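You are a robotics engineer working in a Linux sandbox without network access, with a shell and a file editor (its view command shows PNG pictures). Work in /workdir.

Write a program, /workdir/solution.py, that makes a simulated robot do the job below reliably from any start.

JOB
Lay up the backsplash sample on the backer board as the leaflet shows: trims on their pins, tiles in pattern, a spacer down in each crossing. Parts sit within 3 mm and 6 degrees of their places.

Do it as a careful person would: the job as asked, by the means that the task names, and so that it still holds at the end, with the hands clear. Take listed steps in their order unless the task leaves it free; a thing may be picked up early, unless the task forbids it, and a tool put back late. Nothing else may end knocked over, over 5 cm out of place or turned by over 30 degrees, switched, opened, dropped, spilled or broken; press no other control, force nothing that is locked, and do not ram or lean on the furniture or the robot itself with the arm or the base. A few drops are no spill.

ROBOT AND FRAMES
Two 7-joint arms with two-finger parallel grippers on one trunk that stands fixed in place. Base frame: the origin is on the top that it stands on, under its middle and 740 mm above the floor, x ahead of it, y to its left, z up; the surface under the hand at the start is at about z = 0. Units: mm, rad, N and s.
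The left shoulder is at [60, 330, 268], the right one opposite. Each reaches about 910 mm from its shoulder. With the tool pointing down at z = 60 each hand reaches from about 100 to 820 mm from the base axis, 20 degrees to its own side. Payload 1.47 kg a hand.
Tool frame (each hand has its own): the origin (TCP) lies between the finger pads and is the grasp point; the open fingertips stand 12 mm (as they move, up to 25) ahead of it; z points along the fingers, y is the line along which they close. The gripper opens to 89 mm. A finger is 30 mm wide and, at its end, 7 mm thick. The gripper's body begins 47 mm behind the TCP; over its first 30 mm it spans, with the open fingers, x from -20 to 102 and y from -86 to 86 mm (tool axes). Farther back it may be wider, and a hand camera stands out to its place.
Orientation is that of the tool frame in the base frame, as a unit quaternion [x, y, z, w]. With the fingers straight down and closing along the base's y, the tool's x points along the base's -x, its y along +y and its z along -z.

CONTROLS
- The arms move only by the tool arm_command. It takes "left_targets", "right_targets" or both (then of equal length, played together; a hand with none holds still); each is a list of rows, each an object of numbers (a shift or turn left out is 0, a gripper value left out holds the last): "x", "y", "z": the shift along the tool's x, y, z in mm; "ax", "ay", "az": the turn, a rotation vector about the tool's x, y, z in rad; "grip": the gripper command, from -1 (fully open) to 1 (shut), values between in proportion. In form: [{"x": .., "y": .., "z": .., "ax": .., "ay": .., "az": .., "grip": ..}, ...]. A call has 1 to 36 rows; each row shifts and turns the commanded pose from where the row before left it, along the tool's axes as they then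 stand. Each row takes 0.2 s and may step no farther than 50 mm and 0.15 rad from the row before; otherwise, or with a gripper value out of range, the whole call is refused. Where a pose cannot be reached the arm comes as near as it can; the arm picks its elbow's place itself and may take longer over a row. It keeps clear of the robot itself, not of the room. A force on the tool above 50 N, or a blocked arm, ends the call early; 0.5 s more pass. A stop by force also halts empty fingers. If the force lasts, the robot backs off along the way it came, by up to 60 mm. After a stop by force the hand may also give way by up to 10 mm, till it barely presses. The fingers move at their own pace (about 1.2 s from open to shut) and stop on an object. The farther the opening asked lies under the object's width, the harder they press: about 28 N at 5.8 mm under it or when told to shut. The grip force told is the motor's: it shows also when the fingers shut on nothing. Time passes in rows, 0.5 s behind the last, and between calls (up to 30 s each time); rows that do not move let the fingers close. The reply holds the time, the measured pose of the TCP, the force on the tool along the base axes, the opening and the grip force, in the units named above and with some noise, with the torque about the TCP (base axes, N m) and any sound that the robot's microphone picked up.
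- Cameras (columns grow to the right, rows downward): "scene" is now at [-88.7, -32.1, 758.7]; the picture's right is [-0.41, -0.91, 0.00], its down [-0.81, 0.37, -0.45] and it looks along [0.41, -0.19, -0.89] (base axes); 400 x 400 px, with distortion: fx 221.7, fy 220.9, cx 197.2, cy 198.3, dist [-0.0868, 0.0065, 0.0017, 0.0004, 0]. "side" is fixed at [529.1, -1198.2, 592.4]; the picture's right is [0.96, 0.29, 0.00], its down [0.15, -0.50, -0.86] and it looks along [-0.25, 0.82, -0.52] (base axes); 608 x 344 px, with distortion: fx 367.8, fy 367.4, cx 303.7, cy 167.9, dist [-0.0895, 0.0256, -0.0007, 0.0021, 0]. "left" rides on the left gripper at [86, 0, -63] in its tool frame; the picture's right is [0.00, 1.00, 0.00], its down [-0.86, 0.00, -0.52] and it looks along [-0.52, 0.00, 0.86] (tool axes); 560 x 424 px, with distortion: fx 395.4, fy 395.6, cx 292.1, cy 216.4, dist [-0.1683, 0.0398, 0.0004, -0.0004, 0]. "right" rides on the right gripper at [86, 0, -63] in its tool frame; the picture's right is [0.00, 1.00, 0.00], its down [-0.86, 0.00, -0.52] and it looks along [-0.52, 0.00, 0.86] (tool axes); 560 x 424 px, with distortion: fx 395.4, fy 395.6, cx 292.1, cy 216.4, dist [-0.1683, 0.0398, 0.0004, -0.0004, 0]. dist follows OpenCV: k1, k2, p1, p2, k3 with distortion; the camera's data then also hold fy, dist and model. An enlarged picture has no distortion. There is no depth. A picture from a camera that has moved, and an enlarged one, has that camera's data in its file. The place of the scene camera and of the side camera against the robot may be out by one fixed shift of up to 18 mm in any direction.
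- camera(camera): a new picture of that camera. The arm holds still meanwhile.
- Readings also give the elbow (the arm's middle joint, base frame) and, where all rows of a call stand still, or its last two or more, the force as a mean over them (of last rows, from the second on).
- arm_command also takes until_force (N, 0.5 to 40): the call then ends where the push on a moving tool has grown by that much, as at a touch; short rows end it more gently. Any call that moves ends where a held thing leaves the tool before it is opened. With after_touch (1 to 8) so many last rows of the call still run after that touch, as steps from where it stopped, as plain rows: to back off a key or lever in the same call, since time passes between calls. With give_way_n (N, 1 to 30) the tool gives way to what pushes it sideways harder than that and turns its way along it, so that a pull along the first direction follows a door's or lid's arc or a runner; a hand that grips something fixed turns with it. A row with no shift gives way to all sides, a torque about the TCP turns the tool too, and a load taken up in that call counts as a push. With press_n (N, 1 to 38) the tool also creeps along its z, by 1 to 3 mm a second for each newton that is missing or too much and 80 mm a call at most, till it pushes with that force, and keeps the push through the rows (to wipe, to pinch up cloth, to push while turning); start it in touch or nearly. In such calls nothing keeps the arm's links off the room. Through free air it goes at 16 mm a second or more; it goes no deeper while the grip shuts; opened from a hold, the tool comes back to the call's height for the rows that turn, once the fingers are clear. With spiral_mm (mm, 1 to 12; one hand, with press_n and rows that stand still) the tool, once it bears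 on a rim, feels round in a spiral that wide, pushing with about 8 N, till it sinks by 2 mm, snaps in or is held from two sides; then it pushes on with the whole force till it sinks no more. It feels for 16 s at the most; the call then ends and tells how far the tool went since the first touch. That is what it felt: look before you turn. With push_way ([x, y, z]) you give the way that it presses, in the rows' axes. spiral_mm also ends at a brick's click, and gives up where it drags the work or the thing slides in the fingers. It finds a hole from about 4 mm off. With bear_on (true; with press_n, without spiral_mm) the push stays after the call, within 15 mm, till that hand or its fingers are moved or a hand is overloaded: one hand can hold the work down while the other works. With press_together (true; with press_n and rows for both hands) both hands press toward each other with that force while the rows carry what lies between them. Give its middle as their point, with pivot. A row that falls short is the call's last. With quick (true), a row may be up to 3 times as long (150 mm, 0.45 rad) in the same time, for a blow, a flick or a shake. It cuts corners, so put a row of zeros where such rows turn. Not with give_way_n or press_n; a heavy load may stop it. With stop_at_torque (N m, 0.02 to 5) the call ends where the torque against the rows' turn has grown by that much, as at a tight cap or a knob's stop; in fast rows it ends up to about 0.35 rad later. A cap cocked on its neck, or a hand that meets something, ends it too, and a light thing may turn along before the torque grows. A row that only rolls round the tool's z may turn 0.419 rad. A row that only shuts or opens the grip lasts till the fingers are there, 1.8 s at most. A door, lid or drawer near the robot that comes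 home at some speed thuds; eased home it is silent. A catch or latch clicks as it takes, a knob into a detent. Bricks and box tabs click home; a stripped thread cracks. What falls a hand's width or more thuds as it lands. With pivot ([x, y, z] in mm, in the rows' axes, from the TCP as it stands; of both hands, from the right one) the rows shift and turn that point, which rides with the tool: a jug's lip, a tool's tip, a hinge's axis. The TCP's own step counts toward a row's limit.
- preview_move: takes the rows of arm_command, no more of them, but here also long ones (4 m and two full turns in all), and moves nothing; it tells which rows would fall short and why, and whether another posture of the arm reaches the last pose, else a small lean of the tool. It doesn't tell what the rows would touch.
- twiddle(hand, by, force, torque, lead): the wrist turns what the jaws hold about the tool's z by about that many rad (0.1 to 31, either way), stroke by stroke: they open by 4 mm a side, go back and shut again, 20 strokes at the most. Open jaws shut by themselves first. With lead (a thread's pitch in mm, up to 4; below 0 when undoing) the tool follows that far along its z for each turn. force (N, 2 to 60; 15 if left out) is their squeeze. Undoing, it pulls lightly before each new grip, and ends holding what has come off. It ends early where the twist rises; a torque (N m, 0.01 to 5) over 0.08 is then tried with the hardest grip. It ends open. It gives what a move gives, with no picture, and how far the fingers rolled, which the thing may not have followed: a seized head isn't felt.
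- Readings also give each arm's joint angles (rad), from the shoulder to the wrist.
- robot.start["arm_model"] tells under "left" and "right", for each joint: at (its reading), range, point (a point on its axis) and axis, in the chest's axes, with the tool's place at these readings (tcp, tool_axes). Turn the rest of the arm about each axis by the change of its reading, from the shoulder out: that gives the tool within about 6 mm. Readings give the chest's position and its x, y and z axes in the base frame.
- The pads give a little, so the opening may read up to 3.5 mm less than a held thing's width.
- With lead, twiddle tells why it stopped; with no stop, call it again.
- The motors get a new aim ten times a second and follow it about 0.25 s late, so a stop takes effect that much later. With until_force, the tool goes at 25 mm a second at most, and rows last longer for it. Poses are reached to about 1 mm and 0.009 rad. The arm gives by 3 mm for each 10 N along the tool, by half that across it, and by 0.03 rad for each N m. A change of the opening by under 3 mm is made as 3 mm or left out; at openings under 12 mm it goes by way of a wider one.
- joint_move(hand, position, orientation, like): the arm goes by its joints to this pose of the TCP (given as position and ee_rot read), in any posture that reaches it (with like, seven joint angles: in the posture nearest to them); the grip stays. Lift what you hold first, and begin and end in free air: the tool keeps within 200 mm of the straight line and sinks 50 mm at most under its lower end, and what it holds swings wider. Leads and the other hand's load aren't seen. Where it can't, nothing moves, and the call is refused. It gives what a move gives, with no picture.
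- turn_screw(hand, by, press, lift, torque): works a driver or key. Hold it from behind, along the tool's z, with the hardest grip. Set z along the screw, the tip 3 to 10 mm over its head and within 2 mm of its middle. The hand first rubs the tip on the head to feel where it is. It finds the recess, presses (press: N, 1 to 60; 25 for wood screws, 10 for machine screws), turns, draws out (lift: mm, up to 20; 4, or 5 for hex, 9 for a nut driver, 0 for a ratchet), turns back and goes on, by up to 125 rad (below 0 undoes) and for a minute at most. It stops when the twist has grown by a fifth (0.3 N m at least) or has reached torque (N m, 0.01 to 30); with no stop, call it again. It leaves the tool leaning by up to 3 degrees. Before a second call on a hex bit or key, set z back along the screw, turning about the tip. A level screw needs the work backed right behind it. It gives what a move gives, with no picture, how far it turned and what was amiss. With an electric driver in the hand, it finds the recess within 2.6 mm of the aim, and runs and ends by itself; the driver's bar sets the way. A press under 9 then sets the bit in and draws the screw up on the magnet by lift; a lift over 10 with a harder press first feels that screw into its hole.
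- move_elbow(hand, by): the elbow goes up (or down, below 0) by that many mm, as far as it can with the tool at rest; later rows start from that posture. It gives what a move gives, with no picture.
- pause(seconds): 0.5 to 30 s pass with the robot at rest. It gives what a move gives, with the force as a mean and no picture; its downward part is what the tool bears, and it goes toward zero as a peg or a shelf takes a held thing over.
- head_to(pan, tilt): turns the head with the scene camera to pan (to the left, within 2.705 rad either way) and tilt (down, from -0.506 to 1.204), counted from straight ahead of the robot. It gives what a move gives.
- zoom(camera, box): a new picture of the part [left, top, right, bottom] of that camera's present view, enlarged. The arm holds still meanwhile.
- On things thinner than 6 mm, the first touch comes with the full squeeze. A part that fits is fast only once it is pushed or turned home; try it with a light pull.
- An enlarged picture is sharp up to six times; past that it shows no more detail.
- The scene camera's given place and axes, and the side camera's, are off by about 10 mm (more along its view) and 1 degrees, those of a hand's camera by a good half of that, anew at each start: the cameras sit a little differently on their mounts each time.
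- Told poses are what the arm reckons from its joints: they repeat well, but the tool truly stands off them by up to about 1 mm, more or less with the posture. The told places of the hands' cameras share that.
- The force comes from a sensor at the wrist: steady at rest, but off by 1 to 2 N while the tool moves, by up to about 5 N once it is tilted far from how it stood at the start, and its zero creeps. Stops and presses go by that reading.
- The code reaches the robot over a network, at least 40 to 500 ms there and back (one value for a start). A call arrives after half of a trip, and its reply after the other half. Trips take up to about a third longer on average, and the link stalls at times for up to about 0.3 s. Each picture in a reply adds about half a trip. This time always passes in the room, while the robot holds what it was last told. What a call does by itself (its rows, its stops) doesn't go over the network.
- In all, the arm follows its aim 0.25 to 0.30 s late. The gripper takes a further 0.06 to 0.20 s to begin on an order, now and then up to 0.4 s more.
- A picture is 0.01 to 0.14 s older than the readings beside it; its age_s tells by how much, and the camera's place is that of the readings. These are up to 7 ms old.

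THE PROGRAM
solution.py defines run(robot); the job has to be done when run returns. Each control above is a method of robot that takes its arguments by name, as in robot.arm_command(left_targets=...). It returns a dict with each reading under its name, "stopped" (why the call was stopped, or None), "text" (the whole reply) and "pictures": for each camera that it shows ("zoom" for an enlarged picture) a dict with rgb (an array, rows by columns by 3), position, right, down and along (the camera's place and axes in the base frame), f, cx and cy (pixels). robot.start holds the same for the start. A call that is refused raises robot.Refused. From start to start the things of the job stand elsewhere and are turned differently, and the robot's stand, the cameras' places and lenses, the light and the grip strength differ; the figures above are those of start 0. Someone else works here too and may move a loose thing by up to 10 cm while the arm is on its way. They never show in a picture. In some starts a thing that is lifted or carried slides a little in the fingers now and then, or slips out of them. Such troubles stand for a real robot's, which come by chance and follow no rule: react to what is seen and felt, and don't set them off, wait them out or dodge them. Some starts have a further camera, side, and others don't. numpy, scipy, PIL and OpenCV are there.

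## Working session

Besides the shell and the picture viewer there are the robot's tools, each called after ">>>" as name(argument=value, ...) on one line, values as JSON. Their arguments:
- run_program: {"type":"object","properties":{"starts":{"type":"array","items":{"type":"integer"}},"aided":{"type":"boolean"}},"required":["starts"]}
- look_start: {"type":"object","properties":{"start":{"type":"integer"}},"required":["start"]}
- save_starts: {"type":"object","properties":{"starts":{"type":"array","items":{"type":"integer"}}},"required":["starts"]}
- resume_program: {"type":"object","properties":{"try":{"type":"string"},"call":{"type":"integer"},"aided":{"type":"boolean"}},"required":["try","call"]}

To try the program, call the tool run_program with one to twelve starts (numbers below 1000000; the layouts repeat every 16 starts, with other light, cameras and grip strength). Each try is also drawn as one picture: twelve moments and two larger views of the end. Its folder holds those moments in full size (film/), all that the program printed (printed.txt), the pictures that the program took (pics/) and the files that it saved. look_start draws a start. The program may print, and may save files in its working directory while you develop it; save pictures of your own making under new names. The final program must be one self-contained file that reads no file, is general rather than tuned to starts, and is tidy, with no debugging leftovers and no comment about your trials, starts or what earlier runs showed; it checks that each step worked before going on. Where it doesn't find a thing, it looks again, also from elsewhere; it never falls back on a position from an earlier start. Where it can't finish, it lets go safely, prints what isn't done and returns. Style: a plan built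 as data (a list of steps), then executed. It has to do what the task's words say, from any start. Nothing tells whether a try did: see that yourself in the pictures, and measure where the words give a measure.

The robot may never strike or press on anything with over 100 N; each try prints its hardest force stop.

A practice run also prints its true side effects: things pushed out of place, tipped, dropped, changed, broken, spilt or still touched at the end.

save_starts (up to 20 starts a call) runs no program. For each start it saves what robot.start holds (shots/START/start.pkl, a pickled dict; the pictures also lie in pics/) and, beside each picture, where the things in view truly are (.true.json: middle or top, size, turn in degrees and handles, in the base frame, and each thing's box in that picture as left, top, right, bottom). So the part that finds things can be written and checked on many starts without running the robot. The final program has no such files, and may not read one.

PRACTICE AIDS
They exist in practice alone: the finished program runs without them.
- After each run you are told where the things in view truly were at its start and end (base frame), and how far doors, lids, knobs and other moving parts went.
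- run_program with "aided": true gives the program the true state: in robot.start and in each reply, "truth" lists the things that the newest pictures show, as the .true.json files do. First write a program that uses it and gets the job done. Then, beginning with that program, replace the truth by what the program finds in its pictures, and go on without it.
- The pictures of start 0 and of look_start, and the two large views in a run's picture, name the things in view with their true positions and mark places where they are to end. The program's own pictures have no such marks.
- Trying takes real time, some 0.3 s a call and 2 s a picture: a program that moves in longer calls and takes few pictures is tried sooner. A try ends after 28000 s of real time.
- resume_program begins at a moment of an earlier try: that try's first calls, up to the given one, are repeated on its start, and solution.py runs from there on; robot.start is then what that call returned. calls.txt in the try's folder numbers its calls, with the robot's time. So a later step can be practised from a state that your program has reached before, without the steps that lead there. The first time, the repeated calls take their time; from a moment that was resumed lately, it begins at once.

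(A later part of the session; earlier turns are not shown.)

>>> run_program(starts=[327,328,329,330,332,333,334,335,341,357,337,339])

```text
start 327: the program ran to its end; ended at 1165 s after 703 calls; force stops 0; side effects: none; picture: runs/038_start327/film.png
truly, at the start (base frame, mm): backer board middle [280.0, -385.0, 11.0], turned -88.0 degrees; edge trim middle [190.0, -825.0, 6.0], turned 113.0 degrees; edge trim middle [8.0, -577.0, 6.0], turned 150.0 degrees; wall tile middle [258.0, -707.0, 5.0], turned 177.0 degrees; wall tile middle [465.0, 52.0, 5.0], turned 92.0 degrees; wall tile middle [290.0, 24.0, 5.0], turned -80.0 degrees; wall tile middle [453.0, -160.0, 5.0], turned -94.0 degrees; wall tile middle [579.0, -68.0, 5.0], turned -164.0 degrees; wall tile middle [366.0, 20.0, 5.0], turned -93.0 degrees; liner tile middle [442.0, -572.0, 5.0], turned -91.0 degrees; liner tile middle [486.0, -787.0, 5.0], turned 3.0 degrees; liner tile middle [399.0, -863.0, 5.0], turned -163.0 degrees; wall tile middle [129.0, 62.0, 5.0], turned 10.0 degrees; wall tile middle [333.0, -115.0, 5.0], turned -92.0 degrees; wall tile middle [62.0, -173.0, 5.0], turned 176.0 degrees; cross spacer middle [444.0, -309.0, 14.0], turned 142.0 degrees
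truly, at the end (base frame, mm): backer board middle [280.0, -385.0, 11.0], turned -88.0 degrees; edge trim middle [278.0, -216.0, 19.0], turned 92.0 degrees; edge trim middle [287.0, -555.0, 19.0], turned 92.0 degrees; wall tile middle [214.0, -496.0, 17.0], turned 92.0 degrees; wall tile middle [357.0, -383.0, 17.0], turned 92.0 degrees; wall tile middle [208.0, -279.0, 17.0], turned -88.0 degrees; wall tile middle [261.0, -277.0, 17.0], turned -88.0 degrees; wall tile middle [265.0, -386.0, 17.0], turned -88.0 degrees; wall tile middle [269.0, -494.0, 17.0], turned -88.0 degrees; liner tile middle [307.0, -275.0, 17.0], turned -88.0 degrees; liner tile middle [314.0, -493.0, 17.0], turned 92.0 degrees; liner tile middle [311.0, -384.0, 17.0], turned -88.0 degrees; wall tile middle [353.0, -274.0, 17.0], turned -88.0 degrees; wall tile middle [210.0, -388.0, 17.0], turned -88.0 degrees; wall tile middle [360.0, -491.0, 17.0], turned 92.0 degrees; cross spacer middle [290.0, -331.0, 27.0], turned -177.0 degrees
The sample is laid up.
1165.1 159 cpu 54 setbacks 1

start 328: the program ran to its end; ended at 1194 s after 694 calls; force stops 0; side effects: none; picture: runs/038_start328/film.png
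truly, at the start (base frame, mm): backer board middle [310.0, -278.0, 11.0], turned -92.0 degrees; edge trim middle [223.0, -760.0, 6.0], turned -92.0 degrees; edge trim middle [216.0, -675.0, 6.0], turned -99.0 degrees; wall tile middle [217.0, -550.0, 5.0], turned -93.0 degrees; wall tile middle [555.0, 171.0, 5.0], turned 12.0 degrees; wall tile middle [263.0, 98.0, 5.0], turned -79.0 degrees; wall tile middle [600.0, 57.0, 5.0], turned -137.0 degrees; wall tile middle [10.0, -135.0, 5.0], turned -120.0 degrees; wall tile middle [366.0, 183.0, 5.0], turned 93.0 degrees; liner tile middle [499.0, -628.0, 5.0], turned -101.0 degrees; liner tile middle [400.0, -591.0, 5.0], turned -10.0 degrees; liner tile middle [29.0, -471.0, 5.0], turned 74.0 degrees; wall tile middle [77.0, 135.0, 5.0], turned -58.0 degrees; wall tile middle [416.0, 6.0, 5.0], turned -83.0 degrees; wall tile middle [302.0, -34.0, 5.0], turned 2.0 degrees; cross spacer middle [503.0, 8.0, 14.0], turned 81.0 degrees
truly, at the end (base frame, mm): backer board middle [310.0, -278.0, 11.0], turned -92.0 degrees; edge trim middle [308.0, -447.0, 19.0], turned -92.0 degrees; edge trim middle [319.0, -108.0, 19.0], turned -92.0 degrees; wall tile middle [236.0, -384.0, 17.0], turned -92.0 degrees; wall tile middle [387.0, -280.0, 17.0], turned 88.0 degrees; wall tile middle [295.0, -277.0, 17.0], turned -92.0 degrees; wall tile middle [292.0, -385.0, 17.0], turned -92.0 degrees; wall tile middle [384.0, -388.0, 17.0], turned -92.0 degrees; wall tile middle [299.0, -169.0, 17.0], turned 88.0 degrees; liner tile middle [344.0, -171.0, 17.0], turned -92.0 degrees; liner tile middle [338.0, -387.0, 17.0], turned 89.0 degrees; liner tile middle [341.0, -278.0, 17.0], turned 88.0 degrees; wall tile middle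 [391.0, -172.0, 17.0], turned -92.0 degrees; wall tile middle [240.0, -275.0, 17.0], turned -92.0 degrees; wall tile middle [245.0, -167.0, 17.0], turned 88.0 degrees; cross spacer middle [270.0, -221.0, 27.0], turned 88.0 degrees
The sample is laid up.
1193.3 162 cpu 49 setbacks 0

start 329: the program ran to its end; ended at 861 s after 655 calls; force stops 0; side effects: none; picture: runs/038_start329/film.png
truly, at the start (base frame, mm): backer board middle [312.0, -290.0, 11.0], turned -90.0 degrees; edge trim middle [235.0, -704.0, 6.0], turned -89.0 degrees; edge trim middle [267.0, -771.0, 6.0], turned 107.0 degrees; wall tile middle [215.0, -567.0, 5.0], turned -77.0 degrees; wall tile middle [568.0, 155.0, 5.0], turned 24.0 degrees; wall tile middle [135.0, -11.0, 5.0], turned -98.0 degrees; wall tile middle [450.0, 0.0, 5.0], turned -98.0 degrees; wall tile middle [440.0, 129.0, 5.0], turned 120.0 degrees; wall tile middle [586.0, 29.0, 5.0], turned -55.0 degrees; liner tile middle [445.0, -586.0, 5.0], turned -80.0 degrees; liner tile middle [336.0, -597.0, 5.0], turned 147.0 degrees; liner tile middle [12.0, -495.0, 5.0], turned -84.0 degrees; wall tile middle [168.0, 118.0, 5.0], turned 177.0 degrees; wall tile middle [303.0, 41.0, 5.0], turned -80.0 degrees; wall tile middle [215.0, -35.0, 5.0], turned -86.0 degrees; cross spacer middle [472.0, -171.0, 14.0], turned -131.0 degrees
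truly, at the end (base frame, mm): backer board middle [312.0, -290.0, 11.0], turned -90.0 degrees; edge trim middle [315.0, -120.0, 19.0], turned -90.0 degrees; edge trim middle [316.0, -460.0, 19.0], turned 90.0 degrees; wall tile middle [297.0, -290.0, 17.0], turned -90.0 degrees; wall tile middle [389.0, -290.0, 17.0], turned 90.0 degrees; wall tile middle [242.0, -398.0, 17.0], turned -90.0 degrees; wall tile middle [297.0, -182.0, 17.0], turned -90.0 degrees; wall tile middle [389.0, -182.0, 17.0], turned 90.0 degrees; wall tile middle [297.0, -398.0, 17.0], turned -90.0 degrees; liner tile middle [342.0, -182.0, 17.0], turned -90.0 degrees; liner tile middle [342.0, -398.0, 17.0], turned -91.0 degrees; liner tile middle [343.0, -290.0, 17.0], turned -90.0 degrees; wall tile middle [389.0, -398.0, 17.0], turned 90.0 degrees; wall tile middle [242.0, -290.0, 17.0], turned -89.0 degrees; wall tile middle [243.0, -182.0, 17.0], turned -90.0 degrees; cross spacer middle [324.0, -344.0, 27.0], turned -90.0 degrees
The sample is laid up.
861.4 152 cpu 67 setbacks 0

start 330: the program ran to its end; ended at 3747 s after 999 calls; force stops 0; side effects: none; picture: runs/038_start330/film.png
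truly, at the start (base frame, mm): backer board middle [317.0, 118.0, 11.0], turned -95.0 degrees; edge trim middle [432.0, -388.0, 6.0], turned -77.0 degrees; edge trim middle [221.0, -343.0, 6.0], turned 89.0 degrees; wall tile middle [128.0, -54.0, 5.0], turned -90.0 degrees; wall tile middle [482.0, 552.0, 5.0], turned -93.0 degrees; wall tile middle [27.0, 456.0, 5.0], turned 164.0 degrees; wall tile middle [455.0, 383.0, 5.0], turned -92.0 degrees; wall tile middle [213.0, 392.0, 5.0], turned -108.0 degrees; wall tile middle [405.0, 529.0, 5.0], turned -87.0 degrees; liner tile middle [468.0, -170.0, 5.0], turned 93.0 degrees; liner tile middle [173.0, -212.0, 5.0], turned -39.0 degrees; liner tile middle [312.0, -160.0, 5.0], turned -90.0 degrees; wall tile middle [215.0, 554.0, 5.0], turned 179.0 degrees; wall tile middle [334.0, 392.0, 5.0], turned -75.0 degrees; wall tile middle [82.0, 184.0, 5.0], turned 131.0 degrees; cross spacer middle [599.0, 384.0, 14.0], turned 24.0 degrees
truly, at the end (base frame, mm): backer board middle [317.0, 118.0, 11.0], turned -95.0 degrees; edge trim middle [336.0, 286.0, 19.0], turned -95.0 degrees; edge trim middle [306.0, -51.0, 19.0], turned 85.0 degrees; wall tile middle [257.0, 232.0, 17.0], turned -95.0 degrees; wall tile middle [394.0, 111.0, 17.0], turned -95.0 degrees; wall tile middle [404.0, 219.0, 17.0], turned -96.0 degrees; wall tile middle [312.0, 227.0, 17.0], turned -95.0 degrees; wall tile middle [301.0, 119.0, 17.0], turned -95.0 degrees; wall tile middle [292.0, 11.0, 17.0], turned -95.0 degrees; liner tile middle [339.0, 6.0, 17.0], turned 85.0 degrees; liner tile middle [348.0, 115.0, 17.0], turned -94.0 degrees; liner tile middle [357.0, 223.0, 17.0], turned -96.0 degrees; wall tile middle [238.0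, 16.0, 17.0], turned -95.0 degrees; wall tile middle [248.0, 124.0, 17.0], turned -95.0 degrees; wall tile middle [384.0, 3.0, 17.0], turned 85.0 degrees; cross spacer middle [371.0, 167.0, 27.0], turned -6.0 degrees
The sample is laid up.
3746.9 192 cpu 2462 setbacks 4

start 332: the program ran to its end; ended at 1242 s after 795 calls; force stops 0; side effects: none; picture: runs/038_start332/film.png
truly, at the start (base frame, mm): backer board middle [312.0, -190.0, 11.0], turned -90.0 degrees; edge trim middle [320.0, -575.0, 6.0], turned -90.0 degrees; edge trim middle [430.0, -643.0, 6.0], turned 107.0 degrees; wall tile middle [165.0, -595.0, 5.0], turned -83.0 degrees; wall tile middle [537.0, 268.0, 5.0], turned -52.0 degrees; wall tile middle [282.0, 215.0, 5.0], turned -82.0 degrees; wall tile middle [456.0, 111.0, 5.0], turned -97.0 degrees; wall tile middle [260.0, 67.0, 5.0], turned -87.0 degrees; wall tile middle [376.0, 263.0, 5.0], turned -107.0 degrees; liner tile middle [427.0, -491.0, 5.0], turned -86.0 degrees; liner tile middle [216.0, -477.0, 5.0], turned 37.0 degrees; liner tile middle [152.0, -140.0, 5.0], turned -87.0 degrees; wall tile middle [175.0, 262.0, 5.0], turned 75.0 degrees; wall tile middle [340.0, 66.0, 5.0], turned -84.0 degrees; wall tile middle [131.0, 59.0, 5.0], turned 94.0 degrees; cross spacer middle [528.0, 128.0, 14.0], turned 73.0 degrees
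truly, at the end (base frame, mm): backer board middle [312.0, -190.0, 11.0], turned -90.0 degrees; edge trim middle [315.0, -21.0, 19.0], turned -90.0 degrees; edge trim middle [315.0, -359.0, 19.0], turned 90.0 degrees; wall tile middle [242.0, -298.0, 17.0], turned 90.0 degrees; wall tile middle [389.0, -190.0, 17.0], turned -90.0 degrees; wall tile middle [389.0, -82.0, 17.0], turned -90.0 degrees; wall tile middle [297.0, -82.0, 17.0], turned -90.0 degrees; wall tile middle [242.0, -82.0, 17.0], turned -90.0 degrees; wall tile middle [297.0, -298.0, 17.0], turned -90.0 degrees; liner tile middle [343.0, -82.0, 17.0], turned -90.0 degrees; liner tile middle [343.0, -190.0, 17.0], turned 90.0 degrees; liner tile middle [343.0, -297.0, 17.0], turned -90.0 degrees; wall tile middle [389.0, -298.0, 17.0], turned 90.0 degrees; wall tile middle [242.0, -190.0, 17.0], turned -90.0 degrees; wall tile middle [297.0, -190.0, 17.0], turned 91.0 degrees; cross spacer middle [324.0, -136.0, 27.0], turned 89.0 degrees
The sample is laid up.
1241.6 181 cpu 60 setbacks 4

start 333: the program ran to its end; ended at 863 s after 663 calls; force stops 0; side effects: none; picture: runs/038_start333/film.png
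truly, at the start (base frame, mm): backer board middle [312.0, -290.0, 11.0], turned -90.0 degrees; edge trim middle [327.0, -679.0, 6.0], turned -90.0 degrees; edge trim middle [284.0, -750.0, 6.0], turned -82.0 degrees; wall tile middle [112.0, -186.0, 5.0], turned -58.0 degrees; wall tile middle [401.0, 138.0, 5.0], turned 24.0 degrees; wall tile middle [259.0, 168.0, 5.0], turned -165.0 degrees; wall tile middle [573.0, 40.0, 5.0], turned -6.0 degrees; wall tile middle [281.0, 25.0, 5.0], turned -71.0 degrees; wall tile middle [583.0, 150.0, 5.0], turned 176.0 degrees; liner tile middle [447.0, -571.0, 5.0], turned -107.0 degrees; liner tile middle [366.0, -572.0, 5.0], turned -72.0 degrees; liner tile middle [225.0, -592.0, 5.0], turned -102.0 degrees; wall tile middle [140.0, 149.0, 5.0], turned -66.0 degrees; wall tile middle [425.0, -26.0, 5.0], turned -97.0 degrees; wall tile middle [151.0, -48.0, 5.0], turned -88.0 degrees; cross spacer middle [559.0, -44.0, 14.0], turned 47.0 degrees
truly, at the end (base frame, mm): backer board middle [312.0, -290.0, 11.0], turned -90.0 degrees; edge trim middle [315.0, -121.0, 19.0], turned -90.0 degrees; edge trim middle [316.0, -460.0, 19.0], turned -90.0 degrees; wall tile middle [389.0, -399.0, 17.0], turned -91.0 degrees; wall tile middle [297.0, -182.0, 17.0], turned 90.0 degrees; wall tile middle [389.0, -182.0, 17.0], turned -90.0 degrees; wall tile middle [296.0, -399.0, 17.0], turned -90.0 degrees; wall tile middle [242.0, -181.0, 17.0], turned -91.0 degrees; wall tile middle [389.0, -290.0, 17.0], turned 90.0 degrees; liner tile middle [343.0, -398.0, 17.0], turned -90.0 degrees; liner tile middle [343.0, -182.0, 17.0], turned -90.0 degrees; liner tile middle [343.0, -290.0, 17.0], turned -90.0 degrees; wall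 tile middle [297.0, -290.0, 17.0], turned -90.0 degrees; wall tile middle [242.0, -291.0, 17.0], turned -90.0 degrees; wall tile middle [242.0, -399.0, 17.0], turned -90.0 degrees; cross spacer middle [362.0, -236.0, 27.0], turned 90.0 degrees
The sample is laid up.
862.9 149 cpu 45 setbacks 0

start 334: the program ran to its end; ended at 956 s after 740 calls; force stops 0; side effects: none; picture: runs/038_start334/film.png
truly, at the start (base frame, mm): backer board middle [312.0, -190.0, 11.0], turned -90.0 degrees; edge trim middle [302.0, -585.0, 6.0], turned -89.0 degrees; edge trim middle [298.0, -665.0, 6.0], turned -89.0 degrees; wall tile middle [188.0, -452.0, 5.0], turned 104.0 degrees; wall tile middle [545.0, 212.0, 5.0], turned 116.0 degrees; wall tile middle [295.0, 237.0, 5.0], turned -89.0 degrees; wall tile middle [460.0, 82.0, 5.0], turned -100.0 degrees; wall tile middle [300.0, 49.0, 5.0], turned -178.0 degrees; wall tile middle [380.0, 252.0, 5.0], turned -72.0 degrees; liner tile middle [544.0, -540.0, 5.0], turned 85.0 degrees; liner tile middle [431.0, -448.0, 5.0], turned -84.0 degrees; liner tile middle [327.0, -487.0, 5.0], turned -113.0 degrees; wall tile middle [32.0, 143.0, 5.0], turned -165.0 degrees; wall tile middle [108.0, -123.0, 5.0], turned -94.0 degrees; wall tile middle [190.0, 138.0, 5.0], turned -163.0 degrees; cross spacer middle [479.0, -8.0, 14.0], turned -26.0 degrees
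truly, at the end (base frame, mm): backer board middle [312.0, -190.0, 11.0], turned -90.0 degrees; edge trim middle [314.0, -20.0, 19.0], turned -90.0 degrees; edge trim middle [315.0, -359.0, 19.0], turned -90.0 degrees; wall tile middle [243.0, -298.0, 17.0], turned 90.0 degrees; wall tile middle [389.0, -190.0, 17.0], turned 90.0 degrees; wall tile middle [297.0, -190.0, 17.0], turned -90.0 degrees; wall tile middle [242.0, -190.0, 17.0], turned -89.0 degrees; wall tile middle [242.0, -81.0, 17.0], turned -90.0 degrees; wall tile middle [296.0, -82.0, 17.0], turned -89.0 degrees; liner tile middle [343.0, -190.0, 17.0], turned 90.0 degrees; liner tile middle [342.0, -82.0, 17.0], turned -90.0 degrees; liner tile middle [343.0, -298.0, 17.0], turned -90.0 degrees; wall tile middle [389.0, -298.0, 17.0], turned -90.0 degrees; wall tile middle [297.0, -298.0, 17.0], turned -90.0 degrees; wall tile middle [389.0, -82.0, 17.0], turned -90.0 degrees; cross spacer middle [270.0, -244.0, 27.0], turned 1.0 degrees
The sample is laid up.
956.3 167 cpu 47 setbacks 1

start 335: the program ran to its end; ended at 973 s after 704 calls; force stops 0; side effects: none; picture: runs/038_start335/film.png
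truly, at the start (base frame, mm): backer board middle [311.0, -292.0, 11.0], turned -89.0 degrees; edge trim middle [257.0, -736.0, 6.0], turned 90.0 degrees; edge trim middle [419.0, -672.0, 6.0], turned -93.0 degrees; wall tile middle [98.0, -559.0, 5.0], turned 149.0 degrees; wall tile middle [580.0, 160.0, 5.0], turned 103.0 degrees; wall tile middle [296.0, 84.0, 5.0], turned -98.0 degrees; wall tile middle [462.0, 11.0, 5.0], turned -92.0 degrees; wall tile middle [82.0, -214.0, 5.0], turned -162.0 degrees; wall tile middle [374.0, 157.0, 5.0], turned -91.0 degrees; liner tile middle [487.0, -540.0, 5.0], turned -11.0 degrees; liner tile middle [309.0, -563.0, 5.0], turned -80.0 degrees; liner tile middle [78.0, -436.0, 5.0], turned 162.0 degrees; wall tile middle [167.0, 127.0, 5.0], turned -83.0 degrees; wall tile middle [387.0, 5.0, 5.0], turned -86.0 degrees; wall tile middle [152.0, -14.0, 5.0], turned 39.0 degrees; cross spacer middle [455.0, 157.0, 14.0], turned -152.0 degrees
truly, at the end (base frame, mm): backer board middle [311.0, -292.0, 11.0], turned -89.0 degrees; edge trim middle [315.0, -461.0, 19.0], turned 91.0 degrees; edge trim middle [312.0, -123.0, 19.0], turned -90.0 degrees; wall tile middle [242.0, -400.0, 17.0], turned 91.0 degrees; wall tile middle [387.0, -292.0, 17.0], turned 91.0 degrees; wall tile middle [295.0, -292.0, 17.0], turned -89.0 degrees; wall tile middle [295.0, -184.0, 17.0], turned -89.0 degrees; wall tile middle [389.0, -400.0, 17.0], turned -89.0 degrees; wall tile middle [296.0, -400.0, 17.0], turned -89.0 degrees; liner tile middle [342.0, -400.0, 17.0], turned 90.0 degrees; liner tile middle [340.0, -184.0, 17.0], turned -90.0 degrees; liner tile middle [341.0, -292.0, 17.0], turned 91.0 degrees; wall tile middle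 [387.0, -183.0, 17.0], turned -89.0 degrees; wall tile middle [241.0, -292.0, 17.0], turned -89.0 degrees; wall tile middle [240.0, -184.0, 17.0], turned 90.0 degrees; cross spacer middle [361.0, -346.0, 27.0], turned -178.0 degrees
The sample is laid up.
972.5 160 cpu 52 setbacks 2

start 341: the program ran to its end; ended at 1053 s after 780 calls; force stops 0; side effects: none; picture: runs/038_start341/film.png
truly, at the start (base frame, mm): backer board middle [422.0, -7.0, 11.0], turned -179.0 degrees; edge trim middle [38.0, -215.0, 6.0], turned -64.0 degrees; edge trim middle [-4.0, 173.0, 6.0], turned -34.0 degrees; wall tile middle [413.0, 208.0, 5.0], turned 32.0 degrees; wall tile middle [732.0, -273.0, 5.0], turned -169.0 degrees; wall tile middle [900.0, -227.0, 5.0], turned -79.0 degrees; wall tile middle [680.0, -159.0, 5.0], turned -177.0 degrees; wall tile middle [683.0, 36.0, 5.0], turned -86.0 degrees; wall tile middle [817.0, -91.0, 5.0], turned -135.0 degrees; liner tile middle [115.0, -2.0, 5.0], turned -174.0 degrees; liner tile middle [94.0, -81.0, 5.0], turned 164.0 degrees; liner tile middle [166.0, 134.0, 5.0], turned 180.0 degrees; wall tile middle [744.0, 234.0, 5.0], turned 151.0 degrees; wall tile middle [687.0, -71.0, 5.0], turned -165.0 degrees; wall tile middle [789.0, 85.0, 5.0], turned -10.0 degrees; cross spacer middle [589.0, -170.0, 14.0], turned -179.0 degrees
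truly, at the end (base frame, mm): backer board middle [422.0, -7.0, 11.0], turned -179.0 degrees; edge trim middle [591.0, -8.0, 19.0], turned 1.0 degrees; edge trim middle [252.0, -13.0, 19.0], turned 1.0 degrees; wall tile middle [529.0, 64.0, 17.0], turned 1.0 degrees; wall tile middle [313.0, 6.0, 17.0], turned -179.0 degrees; wall tile middle [315.0, -86.0, 17.0], turned -179.0 degrees; wall tile middle [420.0, 63.0, 17.0], turned -179.0 degrees; wall tile middle [312.0, 61.0, 17.0], turned 2.0 degrees; wall tile middle [423.0, -84.0, 17.0], turned -179.0 degrees; liner tile middle [314.0, -40.0, 17.0], turned -179.0 degrees; liner tile middle [532.0, -36.0, 17.0], turned 1.0 degrees; liner tile middle [423.0, -38.0, 17.0], turned -179.0 degrees; wall tile middle [422.0, 8.0, 17.0], turned -179.0 degrees; wall tile middle [530.0, 10.0, 17.0], turned -179.0 degrees; wall tile middle [532.0, -82.0, 17.0], turned -179.0 degrees; cross spacer middle [478.0, -56.0, 27.0], turned -179.0 degrees
The sample is laid up.
1053.0 169 cpu 87 setbacks 1

start 357: the program ran to its end; ended at 1237 s after 759 calls; force stops 0; side effects: none; picture: runs/038_start357/film.png
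truly, at the start (base frame, mm): backer board middle [422.0, -7.0, 11.0], turned -179.0 degrees; edge trim middle [38.0, -215.0, 6.0], turned -64.0 degrees; edge trim middle [-4.0, 173.0, 6.0], turned -34.0 degrees; wall tile middle [413.0, 208.0, 5.0], turned 32.0 degrees; wall tile middle [732.0, -273.0, 5.0], turned -169.0 degrees; wall tile middle [900.0, -227.0, 5.0], turned -79.0 degrees; wall tile middle [680.0, -159.0, 5.0], turned -177.0 degrees; wall tile middle [683.0, 36.0, 5.0], turned -86.0 degrees; wall tile middle [817.0, -91.0, 5.0], turned -135.0 degrees; liner tile middle [115.0, -2.0, 5.0], turned -174.0 degrees; liner tile middle [94.0, -81.0, 5.0], turned 164.0 degrees; liner tile middle [166.0, 134.0, 5.0], turned 180.0 degrees; wall tile middle [744.0, 234.0, 5.0], turned 151.0 degrees; wall tile middle [687.0, -71.0, 5.0], turned -165.0 degrees; wall tile middle [789.0, 85.0, 5.0], turned -10.0 degrees; cross spacer middle [589.0, -170.0, 14.0], turned -179.0 degrees
truly, at the end (base frame, mm): backer board middle [422.0, -7.0, 11.0], turned -179.0 degrees; edge trim middle [591.0, -8.0, 19.0], turned 1.0 degrees; edge trim middle [252.0, -13.0, 19.0], turned 1.0 degrees; wall tile middle [529.0, 65.0, 17.0], turned 1.0 degrees; wall tile middle [314.0, 7.0, 17.0], turned -179.0 degrees; wall tile middle [314.0, -86.0, 17.0], turned -179.0 degrees; wall tile middle [421.0, 64.0, 17.0], turned -179.0 degrees; wall tile middle [312.0, 61.0, 17.0], turned 2.0 degrees; wall tile middle [423.0, -84.0, 17.0], turned -179.0 degrees; liner tile middle [531.0, -36.0, 17.0], turned 1.0 degrees; liner tile middle [422.0, -37.0, 17.0], turned -179.0 degrees; liner tile middle [314.0, -40.0, 17.0], turned -179.0 degrees; wall tile middle [422.0,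 9.0, 17.0], turned -179.0 degrees; wall tile middle [530.0, 10.0, 17.0], turned -179.0 degrees; wall tile middle [532.0, -82.0, 17.0], turned -179.0 degrees; cross spacer middle [477.0, -56.0, 27.0], turned -178.0 degrees
The sample is laid up.
1237.2 169 cpu 74 setbacks 1

start 337: the program ran to its end; ended at 1155 s after 713 calls; force stops 0; side effects: none; picture: runs/038_start337/film.png
truly, at the start (base frame, mm): backer board middle [312.0, -190.0, 11.0], turned -90.0 degrees; edge trim middle [309.0, -580.0, 6.0], turned -84.0 degrees; edge trim middle [320.0, -622.0, 6.0], turned -90.0 degrees; wall tile middle [70.0, -163.0, 5.0], turned -163.0 degrees; wall tile middle [506.0, 255.0, 5.0], turned 63.0 degrees; wall tile middle [165.0, 197.0, 5.0], turned 170.0 degrees; wall tile middle [539.0, 67.0, 5.0], turned 173.0 degrees; wall tile middle [179.0, 289.0, 5.0], turned -168.0 degrees; wall tile middle [327.0, 265.0, 5.0], turned -60.0 degrees; liner tile middle [424.0, -492.0, 5.0], turned 106.0 degrees; liner tile middle [358.0, -672.0, 5.0], turned -10.0 degrees; liner tile middle [235.0, -478.0, 5.0], turned 109.0 degrees; wall tile middle [152.0, 95.0, 5.0], turned 171.0 degrees; wall tile middle [290.0, 68.0, 5.0], turned -109.0 degrees; wall tile middle [144.0, -56.0, 5.0], turned -92.0 degrees; cross spacer middle [472.0, -61.0, 14.0], turned -164.0 degrees
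truly, at the end (base frame, mm): backer board middle [312.0, -190.0, 11.0], turned -90.0 degrees; edge trim middle [315.0, -20.0, 19.0], turned -90.0 degrees; edge trim middle [316.0, -360.0, 19.0], turned -90.0 degrees; wall tile middle [243.0, -299.0, 17.0], turned -90.0 degrees; wall tile middle [388.0, -191.0, 17.0], turned 90.0 degrees; wall tile middle [389.0, -82.0, 17.0], turned 90.0 degrees; wall tile middle [297.0, -300.0, 17.0], turned 89.0 degrees; wall tile middle [389.0, -299.0, 17.0], turned -90.0 degrees; wall tile middle [296.0, -82.0, 17.0], turned -90.0 degrees; liner tile middle [342.0, -81.0, 17.0], turned 90.0 degrees; liner tile middle [343.0, -300.0, 17.0], turned -90.0 degrees; liner tile middle [342.0, -190.0, 17.0], turned 91.0 degrees; wall tile middle [242.0, -82.0, 17.0], turned 90.0 degrees; wall tile middle [242.0, -191.0, 17.0], turned -90.0 degrees; wall tile middle [296.0, -190.0, 17.0], turned -90.0 degrees; cross spacer middle [270.0, -245.0, 27.0], turned -179.0 degrees
The sample is laid up.
1155.1 157 cpu 86 setbacks 1

start 339: the program ran to its end; ended at 1143 s after 703 calls; force stops 0; side effects: none; picture: runs/038_start339/film.png
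truly, at the start (base frame, mm): backer board middle [312.0, -190.0, 11.0], turned -90.0 degrees; edge trim middle [357.0, -568.0, 6.0], turned 91.0 degrees; edge trim middle [316.0, -632.0, 6.0], turned 105.0 degrees; wall tile middle [162.0, -476.0, 5.0], turned 72.0 degrees; wall tile middle [508.0, 257.0, 5.0], turned 50.0 degrees; wall tile middle [351.0, 247.0, 5.0], turned -105.0 degrees; wall tile middle [211.0, 267.0, 5.0], turned -155.0 degrees; wall tile middle [291.0, 84.0, 5.0], turned -83.0 degrees; wall tile middle [600.0, 100.0, 5.0], turned 28.0 degrees; liner tile middle [388.0, -481.0, 5.0], turned -65.0 degrees; liner tile middle [515.0, -506.0, 5.0], turned 5.0 degrees; liner tile middle [280.0, -448.0, 5.0], turned -73.0 degrees; wall tile middle [117.0, 151.0, 5.0], turned -15.0 degrees; wall tile middle [390.0, 115.0, 5.0], turned -66.0 degrees; wall tile middle [130.0, 0.0, 5.0], turned 97.0 degrees; cross spacer middle [466.0, -81.0, 14.0], turned 149.0 degrees
truly, at the end (base frame, mm): backer board middle [312.0, -190.0, 11.0], turned -90.0 degrees; edge trim middle [315.0, -21.0, 19.0], turned 90.0 degrees; edge trim middle [315.0, -360.0, 19.0], turned 90.0 degrees; wall tile middle [389.0, -299.0, 17.0], turned 90.0 degrees; wall tile middle [297.0, -299.0, 17.0], turned 90.0 degrees; wall tile middle [297.0, -190.0, 17.0], turned -90.0 degrees; wall tile middle [389.0, -190.0, 17.0], turned -90.0 degrees; wall tile middle [243.0, -82.0, 17.0], turned -90.0 degrees; wall tile middle [297.0, -82.0, 17.0], turned -90.0 degrees; liner tile middle [342.0, -82.0, 17.0], turned -90.0 degrees; liner tile middle [343.0, -190.0, 17.0], turned 91.0 degrees; liner tile middle [343.0, -298.0, 17.0], turned -90.0 degrees; wall tile middle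 [388.0, -81.0, 17.0], turned -89.0 degrees; wall tile middle [242.0, -190.0, 17.0], turned -90.0 degrees; wall tile middle [243.0, -299.0, 17.0], turned -90.0 degrees; cross spacer middle [270.0, -136.0, 27.0], turned -179.0 degrees
The sample is laid up.
1143.1 156 cpu 45 setbacks 0
```

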